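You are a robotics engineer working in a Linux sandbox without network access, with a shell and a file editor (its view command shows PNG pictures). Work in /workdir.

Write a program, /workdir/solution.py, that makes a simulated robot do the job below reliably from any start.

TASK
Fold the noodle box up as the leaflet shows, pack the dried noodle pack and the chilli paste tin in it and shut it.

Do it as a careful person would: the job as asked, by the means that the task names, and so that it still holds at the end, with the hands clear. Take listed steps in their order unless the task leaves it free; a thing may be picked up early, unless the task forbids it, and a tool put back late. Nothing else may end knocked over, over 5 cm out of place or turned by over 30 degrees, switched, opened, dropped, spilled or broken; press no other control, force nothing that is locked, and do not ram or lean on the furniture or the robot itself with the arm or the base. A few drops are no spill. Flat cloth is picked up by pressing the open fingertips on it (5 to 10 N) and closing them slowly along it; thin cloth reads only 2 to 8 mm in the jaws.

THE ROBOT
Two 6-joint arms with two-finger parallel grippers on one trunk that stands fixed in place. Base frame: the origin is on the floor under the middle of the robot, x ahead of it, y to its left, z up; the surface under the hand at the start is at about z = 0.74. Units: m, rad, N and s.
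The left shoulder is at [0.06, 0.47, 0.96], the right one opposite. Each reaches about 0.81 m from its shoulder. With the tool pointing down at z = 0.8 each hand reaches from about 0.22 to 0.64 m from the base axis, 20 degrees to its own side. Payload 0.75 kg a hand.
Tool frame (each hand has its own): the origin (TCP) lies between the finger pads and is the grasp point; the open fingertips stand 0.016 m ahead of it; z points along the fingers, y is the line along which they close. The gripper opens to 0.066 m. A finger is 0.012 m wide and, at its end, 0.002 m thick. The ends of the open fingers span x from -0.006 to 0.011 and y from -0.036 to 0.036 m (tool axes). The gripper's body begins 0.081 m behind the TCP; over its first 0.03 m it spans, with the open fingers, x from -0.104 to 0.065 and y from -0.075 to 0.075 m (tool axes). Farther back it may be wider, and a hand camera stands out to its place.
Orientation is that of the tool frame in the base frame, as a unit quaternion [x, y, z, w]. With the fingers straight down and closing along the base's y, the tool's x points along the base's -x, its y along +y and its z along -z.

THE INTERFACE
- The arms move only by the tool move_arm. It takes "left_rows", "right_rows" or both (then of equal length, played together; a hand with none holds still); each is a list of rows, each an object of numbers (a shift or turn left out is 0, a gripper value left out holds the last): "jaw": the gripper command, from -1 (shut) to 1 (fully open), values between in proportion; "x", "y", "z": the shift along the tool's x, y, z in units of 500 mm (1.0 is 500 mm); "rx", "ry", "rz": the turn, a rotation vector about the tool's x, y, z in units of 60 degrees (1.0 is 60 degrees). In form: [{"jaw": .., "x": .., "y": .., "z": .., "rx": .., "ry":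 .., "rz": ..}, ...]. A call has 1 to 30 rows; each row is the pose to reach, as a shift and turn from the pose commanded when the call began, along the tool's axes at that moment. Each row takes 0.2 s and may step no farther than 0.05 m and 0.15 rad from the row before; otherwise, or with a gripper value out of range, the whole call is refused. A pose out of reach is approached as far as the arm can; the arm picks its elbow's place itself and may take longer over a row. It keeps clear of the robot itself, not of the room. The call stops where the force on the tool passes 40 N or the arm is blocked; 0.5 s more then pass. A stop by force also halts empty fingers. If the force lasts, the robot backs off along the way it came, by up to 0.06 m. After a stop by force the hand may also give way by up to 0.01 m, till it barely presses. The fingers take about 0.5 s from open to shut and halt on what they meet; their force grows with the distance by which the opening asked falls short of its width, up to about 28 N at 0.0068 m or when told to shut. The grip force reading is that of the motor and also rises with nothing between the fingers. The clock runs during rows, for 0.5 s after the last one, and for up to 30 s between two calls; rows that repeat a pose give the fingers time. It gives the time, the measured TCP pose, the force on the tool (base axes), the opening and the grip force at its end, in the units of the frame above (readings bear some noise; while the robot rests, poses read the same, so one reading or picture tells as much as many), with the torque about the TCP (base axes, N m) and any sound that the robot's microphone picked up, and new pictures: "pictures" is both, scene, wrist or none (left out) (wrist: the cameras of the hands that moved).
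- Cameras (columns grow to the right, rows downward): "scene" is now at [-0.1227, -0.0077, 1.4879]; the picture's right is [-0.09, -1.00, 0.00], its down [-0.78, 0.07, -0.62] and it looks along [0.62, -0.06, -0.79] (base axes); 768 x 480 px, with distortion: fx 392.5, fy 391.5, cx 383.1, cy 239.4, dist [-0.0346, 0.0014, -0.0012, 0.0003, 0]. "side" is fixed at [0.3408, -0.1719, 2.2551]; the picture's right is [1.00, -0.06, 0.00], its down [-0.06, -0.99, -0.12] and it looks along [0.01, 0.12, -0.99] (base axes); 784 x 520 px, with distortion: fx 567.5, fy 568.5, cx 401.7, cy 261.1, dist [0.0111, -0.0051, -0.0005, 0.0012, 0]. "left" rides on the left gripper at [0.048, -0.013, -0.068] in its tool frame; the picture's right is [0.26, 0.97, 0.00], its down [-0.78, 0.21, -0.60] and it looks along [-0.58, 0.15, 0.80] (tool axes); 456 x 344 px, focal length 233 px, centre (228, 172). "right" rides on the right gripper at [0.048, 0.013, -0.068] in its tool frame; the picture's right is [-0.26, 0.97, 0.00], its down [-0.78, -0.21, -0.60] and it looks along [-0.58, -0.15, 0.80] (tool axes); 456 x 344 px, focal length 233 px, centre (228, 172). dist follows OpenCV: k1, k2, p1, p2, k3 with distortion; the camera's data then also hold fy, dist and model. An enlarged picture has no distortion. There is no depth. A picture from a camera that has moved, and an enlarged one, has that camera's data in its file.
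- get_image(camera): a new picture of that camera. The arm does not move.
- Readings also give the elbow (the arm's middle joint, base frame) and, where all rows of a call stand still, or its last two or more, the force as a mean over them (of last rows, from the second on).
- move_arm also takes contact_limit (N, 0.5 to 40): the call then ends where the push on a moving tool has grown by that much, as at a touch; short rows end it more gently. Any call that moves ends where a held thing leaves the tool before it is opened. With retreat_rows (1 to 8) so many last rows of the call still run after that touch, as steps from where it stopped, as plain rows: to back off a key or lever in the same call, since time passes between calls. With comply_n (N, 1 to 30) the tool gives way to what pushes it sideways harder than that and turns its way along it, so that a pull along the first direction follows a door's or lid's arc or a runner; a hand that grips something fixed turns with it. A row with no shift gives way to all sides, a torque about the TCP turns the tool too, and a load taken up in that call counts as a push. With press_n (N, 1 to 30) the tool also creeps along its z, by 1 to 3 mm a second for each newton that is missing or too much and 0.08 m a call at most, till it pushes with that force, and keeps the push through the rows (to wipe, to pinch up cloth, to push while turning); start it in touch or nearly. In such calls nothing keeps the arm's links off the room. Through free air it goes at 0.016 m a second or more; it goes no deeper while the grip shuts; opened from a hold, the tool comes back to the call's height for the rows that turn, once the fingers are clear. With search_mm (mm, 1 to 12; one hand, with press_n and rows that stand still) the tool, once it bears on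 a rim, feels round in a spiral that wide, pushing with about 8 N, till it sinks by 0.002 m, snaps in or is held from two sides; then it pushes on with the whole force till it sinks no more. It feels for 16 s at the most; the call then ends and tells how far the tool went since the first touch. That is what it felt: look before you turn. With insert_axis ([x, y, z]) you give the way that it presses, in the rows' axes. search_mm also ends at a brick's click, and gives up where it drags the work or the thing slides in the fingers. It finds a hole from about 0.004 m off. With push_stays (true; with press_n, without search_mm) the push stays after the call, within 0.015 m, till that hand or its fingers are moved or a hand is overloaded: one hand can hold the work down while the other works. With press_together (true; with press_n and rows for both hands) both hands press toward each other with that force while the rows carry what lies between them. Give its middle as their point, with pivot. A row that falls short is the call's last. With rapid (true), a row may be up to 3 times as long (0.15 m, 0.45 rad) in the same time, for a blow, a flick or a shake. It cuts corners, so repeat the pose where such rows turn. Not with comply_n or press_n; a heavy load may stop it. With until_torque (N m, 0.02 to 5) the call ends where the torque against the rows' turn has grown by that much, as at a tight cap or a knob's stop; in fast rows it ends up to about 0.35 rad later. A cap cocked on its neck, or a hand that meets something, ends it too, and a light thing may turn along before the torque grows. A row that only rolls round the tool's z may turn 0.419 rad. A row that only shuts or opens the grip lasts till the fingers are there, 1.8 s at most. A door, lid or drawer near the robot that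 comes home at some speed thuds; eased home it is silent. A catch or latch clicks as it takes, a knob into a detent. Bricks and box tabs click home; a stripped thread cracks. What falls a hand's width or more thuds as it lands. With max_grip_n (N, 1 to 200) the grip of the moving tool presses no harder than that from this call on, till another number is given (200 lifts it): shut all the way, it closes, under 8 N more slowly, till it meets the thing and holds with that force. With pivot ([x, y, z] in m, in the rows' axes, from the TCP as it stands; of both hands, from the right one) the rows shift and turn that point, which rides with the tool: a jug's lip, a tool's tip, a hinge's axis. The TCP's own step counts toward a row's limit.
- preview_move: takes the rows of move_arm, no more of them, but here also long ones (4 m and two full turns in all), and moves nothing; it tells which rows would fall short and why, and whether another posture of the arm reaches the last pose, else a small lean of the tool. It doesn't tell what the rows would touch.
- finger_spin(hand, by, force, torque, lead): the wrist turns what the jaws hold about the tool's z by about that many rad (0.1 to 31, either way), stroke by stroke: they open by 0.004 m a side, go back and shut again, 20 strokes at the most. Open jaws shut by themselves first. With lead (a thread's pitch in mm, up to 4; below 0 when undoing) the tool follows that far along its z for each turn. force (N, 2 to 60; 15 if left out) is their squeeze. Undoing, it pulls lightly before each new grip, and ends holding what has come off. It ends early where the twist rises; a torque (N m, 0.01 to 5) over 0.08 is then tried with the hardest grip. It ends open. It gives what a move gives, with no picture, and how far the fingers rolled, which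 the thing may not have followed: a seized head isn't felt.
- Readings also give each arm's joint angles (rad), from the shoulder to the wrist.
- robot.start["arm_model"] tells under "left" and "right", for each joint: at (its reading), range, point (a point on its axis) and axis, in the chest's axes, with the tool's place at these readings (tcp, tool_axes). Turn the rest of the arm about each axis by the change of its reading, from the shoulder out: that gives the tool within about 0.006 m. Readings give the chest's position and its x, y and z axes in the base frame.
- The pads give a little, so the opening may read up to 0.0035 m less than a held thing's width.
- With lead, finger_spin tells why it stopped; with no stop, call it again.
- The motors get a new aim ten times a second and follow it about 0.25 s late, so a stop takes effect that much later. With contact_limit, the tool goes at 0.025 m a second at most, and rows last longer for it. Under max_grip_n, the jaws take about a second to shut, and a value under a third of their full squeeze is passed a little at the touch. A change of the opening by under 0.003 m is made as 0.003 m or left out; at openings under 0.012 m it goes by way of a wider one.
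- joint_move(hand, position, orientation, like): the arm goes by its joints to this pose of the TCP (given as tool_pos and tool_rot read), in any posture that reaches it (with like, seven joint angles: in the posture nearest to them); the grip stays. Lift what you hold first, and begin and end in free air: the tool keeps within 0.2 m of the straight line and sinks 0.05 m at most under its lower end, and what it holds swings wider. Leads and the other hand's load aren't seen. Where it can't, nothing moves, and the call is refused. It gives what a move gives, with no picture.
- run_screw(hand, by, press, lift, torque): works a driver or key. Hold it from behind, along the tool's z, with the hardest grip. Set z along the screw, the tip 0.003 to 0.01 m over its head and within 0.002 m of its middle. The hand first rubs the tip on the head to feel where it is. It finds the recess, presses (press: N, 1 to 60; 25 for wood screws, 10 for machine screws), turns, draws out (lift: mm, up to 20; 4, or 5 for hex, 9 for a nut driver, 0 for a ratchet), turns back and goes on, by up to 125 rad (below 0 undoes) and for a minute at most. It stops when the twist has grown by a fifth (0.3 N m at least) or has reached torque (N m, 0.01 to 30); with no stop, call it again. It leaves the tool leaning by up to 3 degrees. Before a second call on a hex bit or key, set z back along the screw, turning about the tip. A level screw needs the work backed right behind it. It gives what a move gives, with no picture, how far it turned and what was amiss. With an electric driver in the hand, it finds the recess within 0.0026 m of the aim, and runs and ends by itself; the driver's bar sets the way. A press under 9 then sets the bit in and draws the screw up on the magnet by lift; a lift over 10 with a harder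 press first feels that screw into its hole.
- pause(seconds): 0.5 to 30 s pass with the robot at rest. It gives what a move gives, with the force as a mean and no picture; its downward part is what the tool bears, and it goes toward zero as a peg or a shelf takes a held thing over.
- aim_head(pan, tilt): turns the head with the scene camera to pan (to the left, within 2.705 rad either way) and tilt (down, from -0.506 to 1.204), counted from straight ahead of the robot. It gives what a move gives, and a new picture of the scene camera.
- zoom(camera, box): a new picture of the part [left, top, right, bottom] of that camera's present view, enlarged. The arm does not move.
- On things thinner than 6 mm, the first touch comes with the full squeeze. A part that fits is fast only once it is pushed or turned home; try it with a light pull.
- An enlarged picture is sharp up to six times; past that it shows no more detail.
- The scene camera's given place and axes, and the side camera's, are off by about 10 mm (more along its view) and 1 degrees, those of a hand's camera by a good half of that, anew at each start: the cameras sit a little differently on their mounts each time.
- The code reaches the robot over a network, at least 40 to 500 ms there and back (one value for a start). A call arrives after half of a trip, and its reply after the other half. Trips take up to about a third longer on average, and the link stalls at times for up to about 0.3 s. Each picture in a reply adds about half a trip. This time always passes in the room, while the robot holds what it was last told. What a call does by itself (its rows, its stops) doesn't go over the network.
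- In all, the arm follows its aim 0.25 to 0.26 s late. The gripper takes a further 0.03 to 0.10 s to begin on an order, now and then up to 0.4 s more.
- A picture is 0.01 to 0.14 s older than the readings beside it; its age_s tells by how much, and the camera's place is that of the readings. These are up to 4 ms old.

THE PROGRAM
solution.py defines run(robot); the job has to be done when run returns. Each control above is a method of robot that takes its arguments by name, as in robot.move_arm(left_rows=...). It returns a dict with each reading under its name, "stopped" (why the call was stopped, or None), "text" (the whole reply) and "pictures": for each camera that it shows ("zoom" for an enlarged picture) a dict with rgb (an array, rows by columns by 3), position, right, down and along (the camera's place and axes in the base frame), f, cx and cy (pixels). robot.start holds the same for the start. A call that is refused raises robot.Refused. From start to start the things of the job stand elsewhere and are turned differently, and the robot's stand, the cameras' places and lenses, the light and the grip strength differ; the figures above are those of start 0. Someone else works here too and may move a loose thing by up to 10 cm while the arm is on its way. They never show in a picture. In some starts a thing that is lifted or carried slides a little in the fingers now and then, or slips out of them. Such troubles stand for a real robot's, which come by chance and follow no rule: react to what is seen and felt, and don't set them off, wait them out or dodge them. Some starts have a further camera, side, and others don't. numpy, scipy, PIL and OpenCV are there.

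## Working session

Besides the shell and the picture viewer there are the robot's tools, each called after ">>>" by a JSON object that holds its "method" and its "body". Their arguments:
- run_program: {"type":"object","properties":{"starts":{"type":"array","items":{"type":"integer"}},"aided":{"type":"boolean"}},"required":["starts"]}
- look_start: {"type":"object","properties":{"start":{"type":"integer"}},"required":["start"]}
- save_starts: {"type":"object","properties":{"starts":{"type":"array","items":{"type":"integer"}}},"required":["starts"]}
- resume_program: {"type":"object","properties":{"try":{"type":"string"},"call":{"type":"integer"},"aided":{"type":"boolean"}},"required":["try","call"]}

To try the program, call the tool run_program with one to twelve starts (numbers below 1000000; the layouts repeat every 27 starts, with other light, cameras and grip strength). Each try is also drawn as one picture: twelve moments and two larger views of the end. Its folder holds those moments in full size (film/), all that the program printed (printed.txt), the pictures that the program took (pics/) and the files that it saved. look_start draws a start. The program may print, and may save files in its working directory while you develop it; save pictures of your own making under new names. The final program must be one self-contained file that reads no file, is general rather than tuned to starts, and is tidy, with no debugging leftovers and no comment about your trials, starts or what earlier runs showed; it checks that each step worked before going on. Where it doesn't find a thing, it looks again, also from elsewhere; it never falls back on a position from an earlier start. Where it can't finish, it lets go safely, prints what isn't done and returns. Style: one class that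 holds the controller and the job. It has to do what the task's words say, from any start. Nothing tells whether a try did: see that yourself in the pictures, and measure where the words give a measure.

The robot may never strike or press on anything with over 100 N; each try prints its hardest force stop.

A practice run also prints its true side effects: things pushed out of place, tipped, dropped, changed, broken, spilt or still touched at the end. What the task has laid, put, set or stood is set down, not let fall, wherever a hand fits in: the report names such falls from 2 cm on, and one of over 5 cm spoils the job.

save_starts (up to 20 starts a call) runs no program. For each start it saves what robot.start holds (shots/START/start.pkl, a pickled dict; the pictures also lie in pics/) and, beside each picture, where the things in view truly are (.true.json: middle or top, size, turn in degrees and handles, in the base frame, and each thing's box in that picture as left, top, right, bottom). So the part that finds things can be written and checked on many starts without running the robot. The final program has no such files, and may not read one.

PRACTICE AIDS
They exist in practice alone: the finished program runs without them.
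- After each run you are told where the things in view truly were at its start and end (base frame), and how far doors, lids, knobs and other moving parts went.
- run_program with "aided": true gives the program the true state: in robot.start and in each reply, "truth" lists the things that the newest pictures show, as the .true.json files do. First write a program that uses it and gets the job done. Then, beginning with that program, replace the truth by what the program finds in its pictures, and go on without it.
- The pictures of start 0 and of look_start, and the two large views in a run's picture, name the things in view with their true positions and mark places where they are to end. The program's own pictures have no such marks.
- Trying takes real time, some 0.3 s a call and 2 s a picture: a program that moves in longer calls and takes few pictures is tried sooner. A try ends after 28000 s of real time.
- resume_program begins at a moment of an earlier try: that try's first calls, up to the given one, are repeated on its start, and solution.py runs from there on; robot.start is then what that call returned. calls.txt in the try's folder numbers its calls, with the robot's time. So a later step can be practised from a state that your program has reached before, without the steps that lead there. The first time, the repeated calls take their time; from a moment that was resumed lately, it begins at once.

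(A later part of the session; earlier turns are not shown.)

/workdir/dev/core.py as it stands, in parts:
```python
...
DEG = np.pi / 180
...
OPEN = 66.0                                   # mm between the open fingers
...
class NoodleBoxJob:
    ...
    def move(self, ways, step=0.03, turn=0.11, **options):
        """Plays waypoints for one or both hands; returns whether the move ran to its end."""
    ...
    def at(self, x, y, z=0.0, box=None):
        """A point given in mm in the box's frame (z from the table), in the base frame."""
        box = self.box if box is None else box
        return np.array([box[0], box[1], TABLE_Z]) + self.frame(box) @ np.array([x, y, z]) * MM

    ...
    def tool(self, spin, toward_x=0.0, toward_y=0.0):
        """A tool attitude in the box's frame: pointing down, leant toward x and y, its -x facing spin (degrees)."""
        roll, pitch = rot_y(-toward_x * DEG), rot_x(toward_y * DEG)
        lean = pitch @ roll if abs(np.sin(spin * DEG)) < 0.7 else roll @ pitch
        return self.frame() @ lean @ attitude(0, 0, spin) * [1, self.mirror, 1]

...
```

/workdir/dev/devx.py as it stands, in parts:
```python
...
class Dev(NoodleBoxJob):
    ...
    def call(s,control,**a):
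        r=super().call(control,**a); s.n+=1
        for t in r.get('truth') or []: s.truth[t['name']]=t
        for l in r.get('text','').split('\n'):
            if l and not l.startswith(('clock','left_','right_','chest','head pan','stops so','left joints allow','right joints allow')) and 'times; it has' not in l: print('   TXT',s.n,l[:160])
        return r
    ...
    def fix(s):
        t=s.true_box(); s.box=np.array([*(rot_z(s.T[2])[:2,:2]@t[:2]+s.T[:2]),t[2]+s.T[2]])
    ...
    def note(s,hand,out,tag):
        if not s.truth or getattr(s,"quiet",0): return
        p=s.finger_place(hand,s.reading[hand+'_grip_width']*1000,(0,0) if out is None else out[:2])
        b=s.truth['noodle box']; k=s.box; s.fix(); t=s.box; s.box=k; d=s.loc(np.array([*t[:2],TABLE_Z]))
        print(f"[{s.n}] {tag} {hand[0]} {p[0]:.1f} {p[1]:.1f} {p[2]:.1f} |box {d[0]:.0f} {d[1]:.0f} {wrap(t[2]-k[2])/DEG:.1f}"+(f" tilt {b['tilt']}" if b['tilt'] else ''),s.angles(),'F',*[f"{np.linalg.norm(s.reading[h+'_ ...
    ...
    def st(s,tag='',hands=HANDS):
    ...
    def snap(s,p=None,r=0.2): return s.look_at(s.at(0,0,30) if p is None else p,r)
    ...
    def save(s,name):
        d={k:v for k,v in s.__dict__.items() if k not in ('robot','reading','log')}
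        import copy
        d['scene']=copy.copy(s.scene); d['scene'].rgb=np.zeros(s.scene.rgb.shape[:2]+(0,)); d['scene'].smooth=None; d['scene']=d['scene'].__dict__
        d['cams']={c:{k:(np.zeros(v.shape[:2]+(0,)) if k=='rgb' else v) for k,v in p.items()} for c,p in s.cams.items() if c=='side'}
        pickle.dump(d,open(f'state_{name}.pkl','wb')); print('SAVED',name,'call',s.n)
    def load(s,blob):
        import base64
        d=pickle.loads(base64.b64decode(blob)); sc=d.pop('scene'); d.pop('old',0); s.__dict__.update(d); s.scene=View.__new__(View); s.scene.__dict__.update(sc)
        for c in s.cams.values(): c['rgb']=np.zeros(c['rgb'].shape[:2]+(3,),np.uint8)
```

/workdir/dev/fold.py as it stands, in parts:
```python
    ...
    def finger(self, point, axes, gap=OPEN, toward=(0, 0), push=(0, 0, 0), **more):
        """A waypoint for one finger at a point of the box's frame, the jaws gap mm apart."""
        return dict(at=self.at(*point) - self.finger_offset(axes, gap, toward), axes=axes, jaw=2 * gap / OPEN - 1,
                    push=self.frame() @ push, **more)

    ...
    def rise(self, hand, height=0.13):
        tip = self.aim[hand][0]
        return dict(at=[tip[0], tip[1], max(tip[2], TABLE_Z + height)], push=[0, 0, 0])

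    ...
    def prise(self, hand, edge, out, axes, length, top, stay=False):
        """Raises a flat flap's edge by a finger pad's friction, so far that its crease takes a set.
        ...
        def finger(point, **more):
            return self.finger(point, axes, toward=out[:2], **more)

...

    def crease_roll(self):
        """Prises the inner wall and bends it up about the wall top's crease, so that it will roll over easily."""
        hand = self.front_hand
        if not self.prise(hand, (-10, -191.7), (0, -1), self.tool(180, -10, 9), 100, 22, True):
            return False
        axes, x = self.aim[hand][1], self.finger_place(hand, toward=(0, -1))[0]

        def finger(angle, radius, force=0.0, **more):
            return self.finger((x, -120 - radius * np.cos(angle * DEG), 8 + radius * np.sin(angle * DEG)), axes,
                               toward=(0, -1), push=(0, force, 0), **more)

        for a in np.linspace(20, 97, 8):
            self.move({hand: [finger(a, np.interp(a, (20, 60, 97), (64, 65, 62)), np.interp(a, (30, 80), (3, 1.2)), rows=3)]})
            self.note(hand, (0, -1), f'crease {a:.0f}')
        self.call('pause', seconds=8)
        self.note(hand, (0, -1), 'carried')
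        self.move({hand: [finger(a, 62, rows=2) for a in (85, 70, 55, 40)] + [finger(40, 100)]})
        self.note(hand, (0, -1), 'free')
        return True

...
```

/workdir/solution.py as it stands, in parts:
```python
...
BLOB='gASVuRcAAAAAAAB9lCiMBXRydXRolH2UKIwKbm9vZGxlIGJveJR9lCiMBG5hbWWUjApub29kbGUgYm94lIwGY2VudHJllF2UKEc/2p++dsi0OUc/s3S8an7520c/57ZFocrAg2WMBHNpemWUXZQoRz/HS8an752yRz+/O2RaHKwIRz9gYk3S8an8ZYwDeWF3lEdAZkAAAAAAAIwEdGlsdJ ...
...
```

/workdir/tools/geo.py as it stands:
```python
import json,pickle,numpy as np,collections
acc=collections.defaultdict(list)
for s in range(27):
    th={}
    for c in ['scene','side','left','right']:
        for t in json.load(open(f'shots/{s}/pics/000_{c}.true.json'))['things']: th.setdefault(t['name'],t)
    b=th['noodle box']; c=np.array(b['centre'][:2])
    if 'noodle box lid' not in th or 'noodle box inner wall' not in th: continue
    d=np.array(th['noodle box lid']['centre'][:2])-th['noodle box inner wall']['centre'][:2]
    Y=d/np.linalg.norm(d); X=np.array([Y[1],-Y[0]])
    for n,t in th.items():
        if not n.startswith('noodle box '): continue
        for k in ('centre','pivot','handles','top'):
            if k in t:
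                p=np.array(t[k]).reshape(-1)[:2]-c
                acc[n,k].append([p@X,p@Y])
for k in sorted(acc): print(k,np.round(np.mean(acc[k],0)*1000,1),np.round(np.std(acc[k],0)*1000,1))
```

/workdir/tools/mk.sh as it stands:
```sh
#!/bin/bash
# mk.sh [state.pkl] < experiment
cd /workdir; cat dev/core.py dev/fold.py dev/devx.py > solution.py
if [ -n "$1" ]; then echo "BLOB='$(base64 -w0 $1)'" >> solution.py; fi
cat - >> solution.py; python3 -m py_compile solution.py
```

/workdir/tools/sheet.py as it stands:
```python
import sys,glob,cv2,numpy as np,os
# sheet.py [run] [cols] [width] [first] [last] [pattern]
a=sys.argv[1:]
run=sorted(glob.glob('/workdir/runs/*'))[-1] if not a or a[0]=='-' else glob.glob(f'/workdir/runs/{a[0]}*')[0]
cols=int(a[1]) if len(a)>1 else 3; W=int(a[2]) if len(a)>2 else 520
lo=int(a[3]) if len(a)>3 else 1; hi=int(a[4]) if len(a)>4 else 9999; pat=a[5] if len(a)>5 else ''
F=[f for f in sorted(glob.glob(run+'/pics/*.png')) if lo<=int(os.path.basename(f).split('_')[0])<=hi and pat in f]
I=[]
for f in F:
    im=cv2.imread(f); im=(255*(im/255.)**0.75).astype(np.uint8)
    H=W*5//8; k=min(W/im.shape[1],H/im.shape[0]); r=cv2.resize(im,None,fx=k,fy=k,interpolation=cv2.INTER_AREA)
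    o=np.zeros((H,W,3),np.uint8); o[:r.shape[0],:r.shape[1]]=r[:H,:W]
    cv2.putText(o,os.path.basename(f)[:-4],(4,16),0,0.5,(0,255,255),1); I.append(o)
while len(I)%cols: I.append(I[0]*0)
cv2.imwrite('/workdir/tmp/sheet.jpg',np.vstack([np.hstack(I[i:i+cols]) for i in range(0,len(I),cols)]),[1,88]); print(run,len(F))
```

```bash
cd /workdir; python3 - <<'E'
s=open('dev/fold.py').read()
s=s[:s.index("    def crease_roll")]
s+='''    def raise_front(self, x=-5):
        """Prises the inner wall, creases it so that it will roll over easily, and pulls the front wall up by it."""
        hand = self.front_hand
        if not self.prise(hand, (x - 5, -191.7), (0, -1), self.tool(180, -10, 9), 100, 20, True):
            return False

        def bend(angle, radius, force=0.0, **more):
            return self.finger((x, -130 - radius * np.cos(angle * DEG), 2 + radius * np.sin(angle * DEG)),
                               self.tool(180, -10, np.interp(angle, (20, 45), (6, -10))),
                               np.interp(angle, (45, 90), (OPEN, 24)), (0, -1), push=(0, force, -force / 3), **more)

        def pinch(wall, slope, lean, force=0.0, **more):
            y = -61.2 - 70 * np.cos(wall * DEG) - 28 * np.cos(slope * DEG)
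            z = 3 + 70 * np.sin(wall * DEG) + 28 * np.sin(slope * DEG)
            return self.finger((x, y, z), self.tool(180, -10, lean), more.pop('gap', 0), push=(0, 0, -force), **more)

        for a in np.linspace(22, 90, 7):
            self.move({hand: [bend(a, np.interp(a, (22, 60, 90), (55, 54, 48)), np.interp(a, (30, 80), (4, 1.5)), rows=3)]})
            self.note(hand, (0, -1), f'crease {a:.0f}')
        self.move({hand: [bend(85, 30, 1, rows=4), pinch(0, 90, -10, rows=4), dict(rows=2)]})
        self.note(hand, None, 'pinched')
        self.move({hand: [pinch(0, 100, -20, 2, rows=4)]})
        self.call('pause', seconds=8)
        self.note(hand, None, 'creased')
        for a in (20, 40, 62):
            self.move({hand: [pinch(a - 10, 105, -18, rows=2), pinch(a, 108, -16, rows=2)]})
            self.note(hand, None, 'pulled')
        self.call('pause', seconds=6)
        self.move({hand: [pinch(50, 100, -12, rows=3), pinch(36, 90, 0, rows=3), pinch(36, 90, 0, gap=30, rows=4),
                          self.finger((x, -115, 125), self.tool(180, -10, 0), 30)]})
        self.note(hand, None, 'free')
        return True

    def roll_front(self, x=0):
        """Pushes the raised front over its ears with one finger; the other one follows outside and they squeeze it home."""
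        hand = self.front_hand

        def inner(y, z, gap, lean, **more):
            return self.finger((x, y, z), self.tool(180, -10, lean), gap, (0, 1), **more)

        def round_foot(angle, **more):
            return inner(-61.2 - 90 * np.cos(angle * DEG), 2 + 90 * np.sin(angle * DEG),
                         np.interp(angle, (60, 110), (30, 54)), 30, **more)

        def over_top(angle, **more):
            radius = np.interp(angle, (70, 100, 150), (42, 38, 36))
            y, z = -58 + radius * np.sin(angle * DEG), np.interp(angle, (80, 130), (70, 65)) + radius * np.cos(angle * DEG)
            lean = np.interp(angle, (90, 150), (30, 4))
            return inner(y, z, (y + 61) / np.cos(lean * DEG), lean, **more)

        self.move({hand: [inner(-160, 130, 30, 30), inner(-155, 66, 30, 30), round_foot(45, rows=3)]})
        self.note(hand, (0, 1), 'under')
        for angle in (65, 80, 95, 110):
            self.move({hand: [round_foot(angle - 8, rows=2), round_foot(angle, rows=2)]})
            self.note(hand, (0, 1), f'up {angle}')
        for angle in (75, 90, 105, 120, 135, 150):
            if not self.move({hand: [over_top(angle, rows=4)]}):
                return
            self.note(hand, (0, -1), f'roll {angle}')
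            if angle in (90, 135):
                self.snap(self.at(0, -40, 60), 0.16)
        self.move({hand: [inner(-47, 26, 15, 3, rows=4)]})
        self.note(hand, (0, 1), 'lower')
        self.move({hand: [inner(-57, 26, 0, 3, rows=4), dict(rows=3)]})
        self.note(hand, (0, 1), f"squeezed {self.reading[hand + '_grip_width']}")
'''
open('dev/fold.py','w').write(s)
E
cat > tmp/e.py <<'E'
def run(robot):
    s=Dev(robot); s.load(BLOB); s.fix()
    A,B=s.front_hand,s.back_hand
    for k in range(4):
        if s.raise_front(): break
        s.fix()
    else: return
    s.fix(); s.save('raised')
    s.roll_front()
    s.snap(); s.save('rolled')
E
tools/mk.sh runs/038_start6/state_held.pkl < tmp/e.py; python3 tools/dry.py runs/038_start6/state_held.pkl
```

```text
!! 134 ['roll_front'] arms: 18 rail/d405
!! 135 ['roll_front'] arms: 12 rail/d405
!! 136 ['roll_front'] arms: 11 rail/d405
!! 137 ['roll_front'] arms: 14 rail/d405
```

>>> {"method": "resume_program", "body": {"try": "038_start6", "call": 100, "aided": true}}

```text
start 6: the program ran to its end; ended at 415 s after 40 calls; force stops 0; side effects: noodle box is still touched; noodle box inner is still touched; picture: runs/039_start6/film.png
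truly, at the start (base frame, m): noodle box middle [0.42, -0.045, 0.741], turned 170.0 degrees; dried noodle pack middle [0.367, 0.402, 0.749], turned 80.0 degrees; noodle box inside top [0.419, -0.047, 0.742], turned 170.0 degrees; chilli paste tin middle [0.459, -0.44, 0.748], turned -48.0 degrees; noodle box right front ear middle [0.314, 0.061, 0.741], turned to -0.0 degrees (shut 90.0, open 0.0); noodle box lid middle [0.389, -0.226, 0.741], turned to 0.0 degrees (shut 90.0, open 0.0); noodle box front wall middle [0.435, 0.046, 0.741], turned to -0.0 degrees (shut 90.0, open 0.0); noodle box wall top middle [0.441, 0.081, 0.741], turned to -0.0 degrees (shut 90.0, open 0.0); noodle box inner wall middle [0.447, 0.115, 0.741], turned to -0.0 degrees (shut 90.0, open 0.0); noodle box right side middle [0.299, -0.024, 0.741], turned to 0.0 degrees (shut 90.0, open 0.0); noodle box lid tongue middle [0.377, -0.296, 0.741], turned to 0.0 degrees (shut 90.0, open 0.0); noodle box back wall middle [0.404, -0.137, 0.741], turned to -0.0 degrees (shut 90.0, open 0.0); noodle box right back ear middle [0.28, -0.097, 0.741], turned to 0.0 degrees (shut 90.0, open 0.0); noodle box left back ear middle [0.535, -0.14, 0.741], turned to 0.0 degrees (shut 90.0, open 0.0); noodle box left front ear middle [0.554, 0.02, 0.741], turned to -0.0 degrees (shut 90.0, open 0.0); noodle box left side middle [0.54, -0.065, 0.741], turned to 0.0 degrees (shut 90.0, open 0.0)
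truly, at the end (base frame, m): noodle box middle [0.423, -0.004, 0.741], turned -180.0 degrees; dried noodle pack middle [0.367, 0.402, 0.749], turned 80.0 degrees; noodle box inside top [0.423, -0.007, 0.742], turned -180.0 degrees; chilli paste tin middle [0.459, -0.44, 0.748], turned -48.0 degrees; noodle box wall top middle [0.423, 0.053, 0.802], turned to 104.3 degrees (shut 90.0, open 0.0); noodle box inner wall middle [0.423, 0.033, 0.775], turned to 43.6 degrees (shut 90.0, open 0.0); noodle box front wall middle [0.423, 0.057, 0.772], turned to 90.5 degrees (shut 90.0, open 0.0); noodle box back wall middle [0.424, -0.097, 0.741], turned to 0.2 degrees (shut 90.0, open 0.0); noodle box left front ear middle [0.487, 0.055, 0.772], turned to 90.2 degrees (shut 90.0, open 0.0); noodle box right back ear middle [0.349, -0.064, 0.779], turned to 84.2 degrees (shut 90.0, open 0.0); noodle box left back ear middle [0.498, -0.063, 0.779], turned to 87.8 degrees (shut 90.0, open 0.0); noodle box right front ear middle [0.36, 0.055, 0.772], turned to 90.2 degrees (shut 90.0, open 0.0); noodle box right side middle [0.332, -0.004, 0.772], turned to 90.2 degrees (shut 90.0, open 0.0); noodle box left side middle [0.514, -0.004, 0.772], turned to 90.2 degrees (shut 90.0, open 0.0); noodle box lid middle [0.424, -0.188, 0.741], turned to -0.2 degrees (shut 90.0, open 0.0); noodle box lid tongue middle [0.424, -0.259, 0.741], turned to 1.1 degrees (shut 90.0, open 0.0)
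truly, parts that move: noodle box right front ear turns from 90 (shut) to 0 (open) degrees: -0 at the start, -12.9 to 149 on the way, 90.2 at the end; noodle box lid turns from 90 (shut) to 0 (open) degrees: 0 at the start, -0.2 to 0.1 on the way, -0.2 at the end; noodle box front wall turns from 90 (shut) to 0 (open) degrees: -0 at the start, -0.1 to 90.6 on the way, 90.5 at the end; noodle box wall top turns from 90 (shut) to 0 (open) degrees: -0 at the start, -0 to 105 on the way, 104.3 at the end; noodle box inner wall turns from 90 (shut) to 0 (open) degrees: -0 at the start, -0.1 to 102.7 on the way, 43.6 at the end; noodle box right side turns from 90 (shut) to 0 (open) degrees: 0 at the start, 0 to 147.3 on the way, 90.2 at the end; noodle box lid tongue turns from 90 (shut) to 0 (open) degrees: 0 at the start, 0 to 1.2 on the way, 1.1 at the end; noodle box back wall turns from 90 (shut) to 0 (open) degrees: -0 at the start, -0.3 to 0.7 on the way, 0.2 at the end
[104] off l -5.2 -189.1 8.8 |box 1 -0 0.0 S-=87 S+=88 F-=86 F+=87 B-=88 B+=84 FW=2.3 WT=1.4 F 6 20
[108] off l -7.7 -187.8 9.6 |box 1 1 0.2 WT=2.7 IW=2.4 F 8 21
[109] up 15.3 l -7.6 -185.5 21.4 |box 0 1 0.0 FW=4.0 WT=7 IW=6 F 7 21
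[110] crease 22 l -7.3 -184.3 21.5 |box 0 1 0.0 FW=-0.1 WT=11 IW=11 F 15 21
[111] crease 33 l -7.9 -179.4 32.3 |box 0 1 0.2 WT=15 IW=18 F 15 21
[112] crease 45 l -8.0 -173.7 40.5 |box 0 1 0.2 IW=29 F 17 21
[113] crease 56 l -7.1 -160.4 48.8 |box 0 2 0.0 WT=9 IW=50 F 4 23
[114] crease 67 l -1.3 -145.2 50.2 |box 0 2 0.0 FW=2.1 WT=11 IW=62 F 9 21
[115] crease 79 l -1.1 -136.5 51.3 |box 0 2 0.0 WT=13 IW=69 F 5 21
[116] crease 90 l -1.4 -127.1 50.8 |box 0 2 0.2 IW=78 F 11 22
[117] pinched l -2.6 -123.9 32.9 |box 0 2 0.0 FW=0.7 WT=4.9 IW=92 F 15 21
[119] creased l -2.0 -119.3 30.9 |box 0 1 0.2 WT=7 IW=101 F 5 20
[120] pulled l -2.2 -117.3 47.5 |box 0 1 0.2 FW=14 IW=86 F 11 21
[121] pulled l -2.8 -106.5 70.1 |box 0 1 0.0 FW=34 WT=4.9 IW=68 F 6 20
[122] pulled l -3.3 -85.4 90.1 |box -1 1 -0.3 FW=59 WT=1.3 IW=47 F 16 20
[124] free l -5.5 -112.2 122.7 |box -1 2 -0.3 FW=30 IW=57 F 6 21
SAVED raised call 124
[125] under l -0.1 -124.5 65.9 |box 0 0 0.0  F 8 20
[126] up 65 l -2.1 -100.1 84.0 |box 0 0 0.0 FW=46 IW=63 F 8 21
[127] up 80 l -1.5 -77.7 90.8 |box 0 0 0.0 FW=54 WT=3.6 IW=72 F 7 20
[128] up 95 l -2.0 -53.8 93.0 |box 0 0 0.0 FW=58 WT=5 IW=83 F 9 21
[129] up 110 l -1.4 -23.3 101.2 |box 0 0 0.0 F-=88 F+=89 FW=78 WT=8 IW=84 F 16 20
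[130] roll 75 l -1.5 -51.2 70.8 |box 0 0 0.0 F-=90 F+=90 FW=90 WT=14 IW=103 F 14 20
[131] roll 90 l -1.6 -50.0 62.2 |box 0 0 0.0 S-=90 S+=90 FW=86 WT=97 IW=27 F 16 20
[133] roll 105 l -1.9 -47.8 61.3 |box 0 0 0.0 FW=88 WT=99 IW=29 F 18 20
[134] roll 120 l -2.1 -45.5 59.8 |box 0 0 0.0 FW=90 WT=104 F 22 19
[135] roll 135 l -2.9 -45.4 59.0 |box 0 0 0.0 IW=34 F 21 21
[137] roll 150 l -3.4 -45.6 58.7 |box -1 1 0.0 IW=40 F 21 22
[138] lower l -3.4 -30.0 59.6 |box -1 1 -0.3 WT=105 F 31 21
[139] squeezed 0.0 l -5.6 -45.1 58.3 |box -2 2 -0.9 IW=44 F 19 21
SAVED rolled call 140
```

```bash
cd /workdir; python3 tools/sheet.py - 3 520 130
```

```text
/workdir/runs/039_start6 3
```

View /workdir/tmp/sheet.jpg

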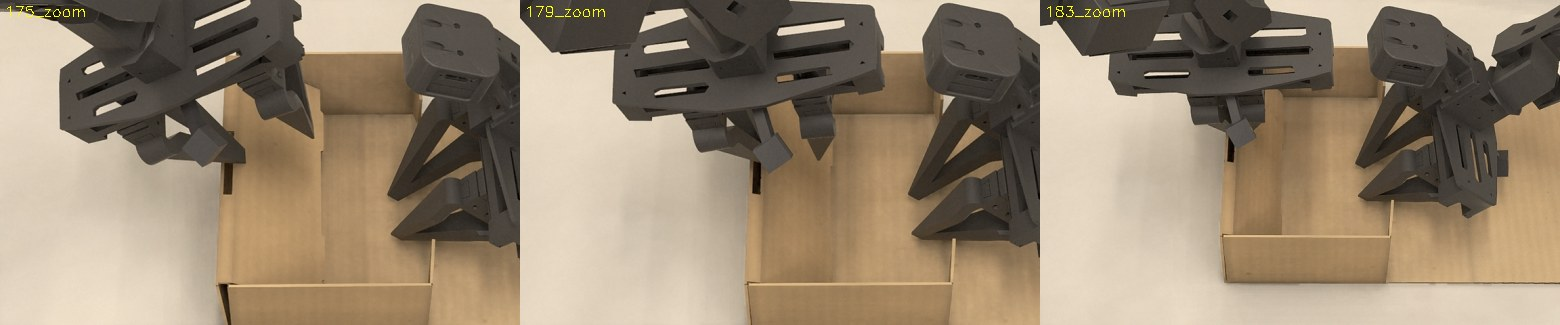

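```bash
cd /workdir; python3 - <<'E'
s=open('dev/fold.py').read()
a=s.index("        for a in np.linspace(22, 90, 7):")
s=s[:a]+'''        self.move({hand: [bend(a, np.interp(a, (22, 60, 90), (55, 54, 48)), np.interp(a, (30, 80), (4, 1.5)), rows=3)
                          for a in np.linspace(22, 90, 7)]})
        self.note(hand, (0, -1), 'crease')
        self.move({hand: [bend(85, 30, 1, rows=4), pinch(0, 90, -10, 1, rows=4), dict(rows=2)]})
        self.call('pause', seconds=6)
        self.note(hand, None, 'pinched')
        self.move({hand: [pinch(a, np.interp(a, (0, 40), (95, 112)), np.interp(a, (0, 40), (-12, -18)), rows=2)
                          for a in np.linspace(10, 80, 8)]})
        self.call('pause', seconds=8)
        self.note(hand, None, 'pulled')
        self.move({hand: [pinch(65, 104, -12, rows=3), pinch(48, 95, -4, rows=3), pinch(48, 95, -4, gap=30, rows=4),
                          self.finger((x, -105, 135), self.tool(180, -10, 0), 30)]})
        self.note(hand, None, 'free')
        return True

    def roll_front(self, x=0):
        """Sweeps the inner wall over with one finger while the other stands the front wall up; then squeezes it home."""
        hand = self.front_hand

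        def jaws(outer, inner, **more):
            span = np.subtract(inner, outer)
            return self.finger((x, *outer), self.tool(180, -10, np.arctan2(span[1], span[0]) / DEG),
                               np.linalg.norm(span), (0, -1), **more)

        self.move({hand: [jaws((-180, 110), (-134, 142)), jaws((-182, 45), (-136, 77)), dict(rows=2)]})
        for y in (-140, -110, -90, -75, -61):
            self.move({hand: [jaws((y, 45), (y + 46, 77), rows=4)]})
            self.note(hand, (0, -1), 'sweep')
        for outer, inner in ((43, (-17, 64)), (40, (-20, 52)), (34, (-26, 41)), (29, (-35, 32)), (25, (-45, 26))):
            if not self.move({hand: [jaws((-61, outer), inner, rows=4)]}):
                return
            self.note(hand, (0, -1), 'roll')
            if outer in (43, 29):
                self.snap(self.at(0, -40, 60), 0.16)
        self.move({hand: [self.finger((x, -57, 22), self.tool(180, -10, 1), 0, rows=4), dict(rows=3)]})
        self.note(hand, (0, 1), f"squeezed {self.reading[hand + '_grip_width']}")
'''
open('dev/fold.py','w').write(s)
E
tools/mk.sh runs/038_start6/state_held.pkl < tmp/e.py; python3 tools/dry.py runs/038_start6/state_held.pkl
```

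```text
!! 113 ['raise_front'] arms: 15 rail/d405
!! 124 ['roll_front'] arms: 17 rail/d405
!! 125 ['roll_front'] arms: 13 rail/d405
!! 126 ['roll_front'] arms: 10 rail/d405
!! 127 ['roll_front'] arms: 11 rail/d405
```

>>> {"method": "resume_program", "body": {"try": "038_start6", "call": 100, "aided": true}}

```text
start 6: the program ran to its end; ended at 406 s after 29 calls; force stops 0; side effects: noodle box is still touched; noodle box front is still touched; noodle box inner is still touched; picture: runs/040_start6/film.png
truly, at the start (base frame, m): noodle box middle [0.42, -0.045, 0.741], turned 170.0 degrees; dried noodle pack middle [0.367, 0.402, 0.749], turned 80.0 degrees; noodle box inside top [0.419, -0.047, 0.742], turned 170.0 degrees; chilli paste tin middle [0.459, -0.44, 0.748], turned -48.0 degrees; noodle box right front ear middle [0.314, 0.061, 0.741], turned to -0.0 degrees (shut 90.0, open 0.0); noodle box lid middle [0.389, -0.226, 0.741], turned to 0.0 degrees (shut 90.0, open 0.0); noodle box front wall middle [0.435, 0.046, 0.741], turned to -0.0 degrees (shut 90.0, open 0.0); noodle box wall top middle [0.441, 0.081, 0.741], turned to -0.0 degrees (shut 90.0, open 0.0); noodle box inner wall middle [0.447, 0.115, 0.741], turned to -0.0 degrees (shut 90.0, open 0.0); noodle box right side middle [0.299, -0.024, 0.741], turned to 0.0 degrees (shut 90.0, open 0.0); noodle box lid tongue middle [0.377, -0.296, 0.741], turned to 0.0 degrees (shut 90.0, open 0.0); noodle box back wall middle [0.404, -0.137, 0.741], turned to -0.0 degrees (shut 90.0, open 0.0); noodle box right back ear middle [0.28, -0.097, 0.741], turned to 0.0 degrees (shut 90.0, open 0.0); noodle box left back ear middle [0.535, -0.14, 0.741], turned to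 0.0 degrees (shut 90.0, open 0.0); noodle box left front ear middle [0.554, 0.02, 0.741], turned to -0.0 degrees (shut 90.0, open 0.0); noodle box left side middle [0.54, -0.065, 0.741], turned to 0.0 degrees (shut 90.0, open 0.0)
truly, at the end (base frame, m): noodle box middle [0.422, -0.003, 0.741], turned -180.0 degrees; dried noodle pack middle [0.367, 0.402, 0.749], turned 80.0 degrees; noodle box inside top [0.422, -0.005, 0.742], turned -180.0 degrees; chilli paste tin middle [0.459, -0.44, 0.748], turned -48.0 degrees; noodle box inner wall middle [0.422, 0.048, 0.781], turned to 148.6 degrees (shut 90.0, open 0.0); noodle box front wall middle [0.422, 0.059, 0.772], turned to 90.2 degrees (shut 90.0, open 0.0); noodle box wall top middle [0.422, 0.057, 0.807], turned to 14.5 degrees (shut 90.0, open 0.0); noodle box back wall middle [0.423, -0.096, 0.741], turned to 0.1 degrees (shut 90.0, open 0.0); noodle box left front ear middle [0.488, 0.057, 0.774], turned to 89.9 degrees (shut 90.0, open 0.0); noodle box right front ear middle [0.357, 0.056, 0.773], turned to 89.8 degrees (shut 90.0, open 0.0); noodle box right back ear middle [0.346, -0.063, 0.78], turned to 84.2 degrees (shut 90.0, open 0.0); noodle box left back ear middle [0.5, -0.062, 0.78], turned to 87.8 degrees (shut 90.0, open 0.0); noodle box left side middle [0.515, -0.002, 0.772], turned to 86.0 degrees (shut 90.0, open 0.0); noodle box right side middle [0.33, -0.003, 0.772], turned to 87.5 degrees (shut 90.0, open 0.0); noodle box lid middle [0.423, -0.187, 0.741], turned to -0.2 degrees (shut 90.0, open 0.0); noodle box lid tongue middle [0.423, -0.257, 0.741], turned to 1.1 degrees (shut 90.0, open 0.0)
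truly, parts that move: noodle box right front ear turns from 90 (shut) to 0 (open) degrees: -0 at the start, -0 to 91.4 on the way, 89.8 at the end; noodle box lid turns from 90 (shut) to 0 (open) degrees: 0 at the start, -0.2 to 0 on the way, -0.2 at the end; noodle box front wall turns from 90 (shut) to 0 (open) degrees: -0 at the start, -0 to 90.4 on the way, 90.2 at the end; noodle box wall top turns from 90 (shut) to 0 (open) degrees: -0 at the start, -0 to 14.5 on the way, 14.5 at the end; noodle box inner wall turns from 90 (shut) to 0 (open) degrees: -0 at the start, -0.1 to 148.6 on the way, 148.6 at the end; noodle box right side turns from 90 (shut) to 0 (open) degrees: 0 at the start, 0 to 88.3 on the way, 87.5 at the end; noodle box lid tongue turns from 90 (shut) to 0 (open) degrees: 0 at the start, 0 to 1.2 on the way, 1.1 at the end; noodle box back wall turns from 90 (shut) to 0 (open) degrees: -0 at the start, -0 to 0.4 on the way, 0.1 at the end
[104] off l -5.5 -188.9 9.1 |box 1 -0 0.0 S-=87 S+=88 F-=86 F+=87 B-=88 B+=84 FW=2.3 WT=1.4 F 8 20
[108] off l -7.5 -187.5 9.9 |box 0 1 0.0 WT=3.3 IW=3.1 F 9 22
[109] up 16.1 l -7.4 -185.6 21.7 |box 0 1 0.0 FW=4.4 WT=6 IW=6 F 7 21
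[110] crease l -1.5 -126.4 49.7 |box 0 2 0.0 FW=1.6 WT=13 IW=80 F 11 21
[112] pinched l -1.0 -124.7 33.7 |box 0 1 0.3 WT=4.6 IW=92 F 12 20
[114] pulled l -3.5 -62.3 98.6 |box -1 1 -0.3 F-=88 F+=89 FW=78 WT=0.0 IW=31 F 12 20
[115] free l -4.9 -103.4 137.0 |box -1 1 -0.3 F-=86 FW=42 IW=47 F 5 21
SAVED raised call 115
[117] sweep l -2.2 -139.4 46.5 |box 0 0 0.0 FW=51 WT=3.1 IW=65 F 8 20
[118] sweep l -2.5 -109.8 47.2 |box 0 0 0.0 S-=86 FW=69 WT=6 IW=79 F 9 21
[119] sweep l -2.8 -90.9 46.7 |box 0 0 0.0 F-=89 FW=83 IW=77 F 8 20
[120] sweep l -3.0 -75.5 47.4 |box 0 0 0.0 F-=90 F+=90 FW=90 IW=72 F 8 19
[121] sweep l -4.0 -61.2 48.1 |box 0 0 0.0 IW=75 F 9 20
[122] roll l -4.5 -62.3 46.9 |box 0 1 0.0 F+=91 WT=8 IW=89 F 8 20
[124] roll l -4.0 -60.6 43.9 |box 0 1 0.0 F+=90 WT=10 IW=104 F 9 20
[125] roll l -4.0 -60.1 38.4 |box 0 1 0.0 IW=124 F 9 20
[126] roll l -2.5 -60.1 33.4 |box -1 1 -0.3 FW=89 WT=8 IW=140 F 8 21
   TXT 128 stopped in row 4 (left hand): the held thing left the tool; the commanded pose is now the measured one
SAVED rolled call 129
```

```bash
cd /workdir; tail -3 runs/040_start6/calls.txt | cut -c1-600; grep -h "TXT" runs/*/printed.txt | sed 's/TXT [0-9]*//; s/[0-9]\+/N/g' | sort | uniq -c | sort -rn | head -12; python3 - <<'E'
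s=open('dev/fold.py').read()
a=s.index("        self.move({hand: [jaws((-180, 110)")
s=s[:a]+'''        self.move({hand: [jaws((-178, 110), (-136, 141)), jaws((-180, 45), (-138, 76)), dict(rows=2)]})
        for y in (-110, -75, -61):
            self.move({hand: [jaws((y, 45), (y + 42, 76), rows=5)]})
            self.note(hand, (0, -1), 'sweep')
        for angle in (90, 108, 126, 144, 160):
            radius = np.interp(angle, (72, 160), (45, 51))
            inner = (-61 + radius * np.sin(angle * DEG), 64 + radius * np.cos(angle * DEG))
            outer = inner[1] - (inner[0] + 61) * np.tan(np.interp(angle, (72, 160), (36, 3)) * DEG)
            ok = self.move({hand: [jaws((-61, outer), inner, rows=4)]})
            self.note(hand, (0, -1), 'roll')
            if not ok:
                return
        self.move({hand: [self.finger((x, -57, 15), self.tool(180, -10, 1), 0, rows=4), dict(rows=3)]})
        self.note(hand, (0, 1), f"squeezed {self.reading[hand + '_grip_width']}")
'''
s=s.replace("pinch(0, 90, -10, 1, rows=4)","pinch(0, 78, 2, 1, rows=4)").replace("bend(85, 30, 1, rows=4)","bend(75, 30, 1, rows=4)").replace("np.linspace(22, 90, 7)","np.linspace(22, 82, 7)")
s=s.replace("np.interp(a, (0, 40), (95, 112)), np.interp(a, (0, 40), (-12, -18))","np.interp(a, (0, 50), (82, 112)), np.interp(a, (0, 50), (0, -18))")
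open('dev/fold.py','w').write(s)
E
cat > tmp/e.py <<'E'
def run(robot):
    s=Dev(robot); s.load(BLOB); s.fix()
    A,B=s.front_hand,s.back_hand
    for k in range(4):
        if s.raise_front(): break
        s.fix()
    else: return
    s.fix(); s.save('raised')
    s.roll_front(); s.st()
    s.snap(); s.save('rolled')
    s.move({A:[s.finger((0,-57,15),s.tool(180,-10,1),40,rows=4),dict(rows=2),s.rise(A)]}); s.st(); s.snap(); s.save('free')
E
tools/mk.sh runs/038_start6/state_held.pkl < tmp/e.py
```

```text
127 404.3 s zoom
128 405.8 s move_arm
129 405.9 s zoom
     36    go left joints allow a turn about the tool's z of: [N.N, -N.N]
     25     right hand out of reach, approached as far as the arm can: row N (row N: the arm would meet the other arm; short by N.N m and N.N rad)
      7     left hand out of reach, approached as far as the arm can: row N (row N: the arm would meet the robot's body; short by N.N m and N.N rad)
      4     right hand out of reach, approached as far as the arm can: row N (row N: the arm would meet the robot's body; short by N.N m and N.N rad)
      4     left hand out of reach, approached as far as the arm can: row N (row N: joint N at its end (N is at the shoulder); short by N.N m and N.N rad)
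      3     stopped in row N (right hand): the force on the tool passed its limit at N N (the readings are from after the stop); the commanded pose is now the measured one
      3     stopped in row N (left hand): the force on the tool passed its limit at N N (the readings are from after the stop); the commanded pose is now the measured one
      2    go right joints allow a turn about the tool's z of: [N.N, -N.N]
      1    land dN.N lN.N zN.N hN.N | met dN.N lN.N zN.N hN.N |     stopped in row N (left hand): the force on the tool passed its limit at N N (the readings are from after the stop); the commanded pose is now the measured one
      1     taken
      1     stopped in row N (right hand): the force on the tool passed its limit at N N (the readings are from after the stop); the commanded pose is now the measured on
      1     stopped in row N (left hand): the held thing left the tool; the commanded pose is now the measured one
```

>>> {"method": "resume_program", "body": {"try": "038_start6", "call": 100, "aided": true}}

```text
start 6: the program ran to its end; ended at 408 s after 28 calls; force stops 0; side effects: noodle box is still touched; picture: runs/041_start6/film.png
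truly, at the start (base frame, m): noodle box middle [0.42, -0.045, 0.741], turned 170.0 degrees; dried noodle pack middle [0.367, 0.402, 0.749], turned 80.0 degrees; noodle box inside top [0.419, -0.047, 0.742], turned 170.0 degrees; chilli paste tin middle [0.459, -0.44, 0.748], turned -48.0 degrees; noodle box right front ear middle [0.314, 0.061, 0.741], turned to -0.0 degrees (shut 90.0, open 0.0); noodle box lid middle [0.389, -0.226, 0.741], turned to 0.0 degrees (shut 90.0, open 0.0); noodle box front wall middle [0.435, 0.046, 0.741], turned to -0.0 degrees (shut 90.0, open 0.0); noodle box wall top middle [0.441, 0.081, 0.741], turned to -0.0 degrees (shut 90.0, open 0.0); noodle box inner wall middle [0.447, 0.115, 0.741], turned to -0.0 degrees (shut 90.0, open 0.0); noodle box right side middle [0.299, -0.024, 0.741], turned to 0.0 degrees (shut 90.0, open 0.0); noodle box lid tongue middle [0.377, -0.296, 0.741], turned to 0.0 degrees (shut 90.0, open 0.0); noodle box back wall middle [0.404, -0.137, 0.741], turned to -0.0 degrees (shut 90.0, open 0.0); noodle box right back ear middle [0.28, -0.097, 0.741], turned to 0.0 degrees (shut 90.0, open 0.0); noodle box left back ear middle [0.535, -0.14, 0.741], turned to 0.0 degrees (shut 90.0, open 0.0); noodle box left front ear middle [0.554, 0.02, 0.741], turned to -0.0 degrees (shut 90.0, open 0.0); noodle box left side middle [0.54, -0.065, 0.741], turned to 0.0 degrees (shut 90.0, open 0.0)
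truly, at the end (base frame, m): noodle box middle [0.422, -0.003, 0.741], turned -180.0 degrees; dried noodle pack middle [0.367, 0.402, 0.749], turned 80.0 degrees; noodle box inside top [0.422, -0.005, 0.742], turned -180.0 degrees; chilli paste tin middle [0.459, -0.44, 0.748], turned -48.0 degrees; noodle box back wall middle [0.423, -0.096, 0.741], turned to 0.3 degrees (shut 90.0, open 0.0); noodle box inner wall middle [0.422, 0.074, 0.812], turned to 85.8 degrees (shut 90.0, open 0.0); noodle box right back ear middle [0.346, -0.064, 0.78], turned to 84.2 degrees (shut 90.0, open 0.0); noodle box left back ear middle [0.5, -0.062, 0.78], turned to 87.8 degrees (shut 90.0, open 0.0); noodle box wall top middle [0.421, 0.099, 0.793], turned to 13.4 degrees (shut 90.0, open 0.0); noodle box right side middle [0.33, -0.003, 0.772], turned to 87.5 degrees (shut 90.0, open 0.0); noodle box left side middle [0.515, -0.002, 0.772], turned to 87.0 degrees (shut 90.0, open 0.0); noodle box front wall middle [0.422, 0.078, 0.765], turned to 50.9 degrees (shut 90.0, open 0.0); noodle box right front ear middle [0.357, 0.057, 0.773], turned to 87.6 degrees (shut 90.0, open 0.0); noodle box left front ear middle [0.487, 0.058, 0.773], turned to 86.2 degrees (shut 90.0, open 0.0); noodle box lid middle [0.423, -0.187, 0.741], turned to -0.2 degrees (shut 90.0, open 0.0); noodle box lid tongue middle [0.424, -0.257, 0.741], turned to 1.1 degrees (shut 90.0, open 0.0)
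truly, parts that move: noodle box right front ear turns from 90 (shut) to 0 (open) degrees: -0 at the start, -0 to 90.2 on the way, 87.6 at the end; noodle box lid turns from 90 (shut) to 0 (open) degrees: 0 at the start, -0.2 to 0 on the way, -0.2 at the end; noodle box front wall turns from 90 (shut) to 0 (open) degrees: -0 at the start, -0.1 to 90.4 on the way, 50.9 at the end; noodle box wall top turns from 90 (shut) to 0 (open) degrees: -0 at the start, -0 to 30.6 on the way, 13.4 at the end; noodle box inner wall turns from 90 (shut) to 0 (open) degrees: -0 at the start, -0.1 to 149.2 on the way, 85.8 at the end; noodle box right side turns from 90 (shut) to 0 (open) degrees: 0 at the start, 0 to 88.3 on the way, 87.5 at the end; noodle box lid tongue turns from 90 (shut) to 0 (open) degrees: 0 at the start, 0 to 1.2 on the way, 1.1 at the end; noodle box back wall turns from 90 (shut) to 0 (open) degrees: -0 at the start, -0 to 0.3 on the way, 0.3 at the end
[104] off l -6.1 -189.0 8.5 |box 1 -0 0.0 S-=87 S+=88 F-=86 F+=87 B-=88 B+=84 FW=2.2 WT=1.3 F 8 20
[108] off l -7.2 -187.7 9.4 |box 0 1 0.0 WT=3.2 IW=2.9 F 7 21
[109] up 14.8 l -7.3 -185.8 20.9 |box 0 1 0.0 FW=4.4 WT=6 IW=6 F 6 21
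[110] crease l -0.7 -133.6 50.8 |box 0 2 0.0 FW=1.9 WT=12 IW=72 F 11 21
[112] pinched l -2.7 -131.4 35.3 |box 0 1 0.3 FW=-0.0 WT=2.9 IW=83 F 11 20
[114] pulled l -5.2 -65.3 100.9 |box 0 1 0.0 F-=88 FW=75 WT=0.4 IW=35 F 12 20
[115] free l -4.8 -102.9 137.4 |box 0 1 0.0 F-=86 FW=40 IW=49 F 5 21
SAVED raised call 115
[117] sweep l -2.7 -109.4 48.0 |box 0 0 0.0 FW=64 WT=6 IW=81 F 9 19
[118] sweep l -2.7 -75.6 46.9 |box 0 0 0.0 S-=86 F-=90 F+=90 FW=90 IW=75 F 7 21
[119] sweep l -2.5 -61.0 47.5 |box 0 0 0.0 IW=77 F 9 20
[120] roll l -3.1 -60.3 41.5 |box 0 0 0.0 WT=8 IW=91 F 8 20
[121] roll l -3.8 -59.9 35.4 |box 0 0 0.0 WT=9 IW=105 F 8 21
[122] roll l -3.4 -60.2 28.6 |box -1 1 -0.6 IW=125 F 9 21
[123] roll l -3.1 -59.6 22.3 |box -1 1 -0.6 IW=142 F 9 21
[124] roll l -4.1 -58.8 20.3 |box -2 2 -0.9 WT=18 IW=148 F 9 21
[125] squeezed 0.0051 l -4.9 -52.7 19.9 |box -2 2 -0.9 S-=87 WT=31 F 7 21
[125]  |l -10.2 -55.3 20.9 e -4.8 1.8 5.0 F 2 -6 3 |r -1.3 44.2 6.1 e -1.7 2.3 -0.1 F 1 1 21 |box -2 2 -0.9 
SAVED rolled call 126
[127]  |l -3.5 -58.1 132.4 e 1.9 -1.1 2.4 F -1 1 -5 |r -1.3 44.2 6.1 e -1.7 2.3 -0.1 F 0 1 20 |box -2 2 -0.9 F-=86 F+=88 FW=51 WT=13 IW=86
SAVED free call 128
```

```bash
cd /workdir; ls; ls dev tools tmp runs | head -150; wc -l dev/*.py tools/*
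```

```text
__pycache__
dev
pics
runs
shots
solution.py
start0
tmp
tools
dev:
core.py
devx.py
fold.py
geo.py
kin.py
lib.py

runs:
003_start5
004_start18
005_start18
006_start6
007_start20
007_start6
008_start6
009_start6
010_start6
011_start6
012_start6
013_start6
014_start6
015_start6
016_start6
017_start6
018_start6
019_start6
020_start6
021_start6
022_start6
023_start6
024_start6
025_start6
026_start6
027_start6
028_start6
029_start6
030_start6
031_start6
032_start6
033_start6
034_start6
035_start6
036_start6
037_start6
038_start6
039_start6
040_start6
041_start6

tmp:
c.py
e.py
fing.png
g.png
leaf.png
nip.py
ov0.jpg
ov1.jpg
ov2.jpg
plans.jpg
rect.png
sheet.jpg

tools:
an1.py
an2.py
cal.py
dry.py
geo.py
gripview.py
mk.sh
ov.py
plans.py
pnp.py
rect.py
sheet.py
t_search.py
  482 dev/core.py
   74 dev/devx.py
  242 dev/fold.py
   73 dev/geo.py
   27 dev/kin.py
  113 dev/lib.py
    9 tools/an1.py
   21 tools/an2.py
   26 tools/cal.py
   47 tools/dry.py
   17 tools/geo.py
   19 tools/gripview.py
    5 tools/mk.sh
   20 tools/ov.py
   24 tools/plans.py
   46 tools/pnp.py
   15 tools/rect.py
   15 tools/sheet.py
    8 tools/t_search.py
 1283 total
```

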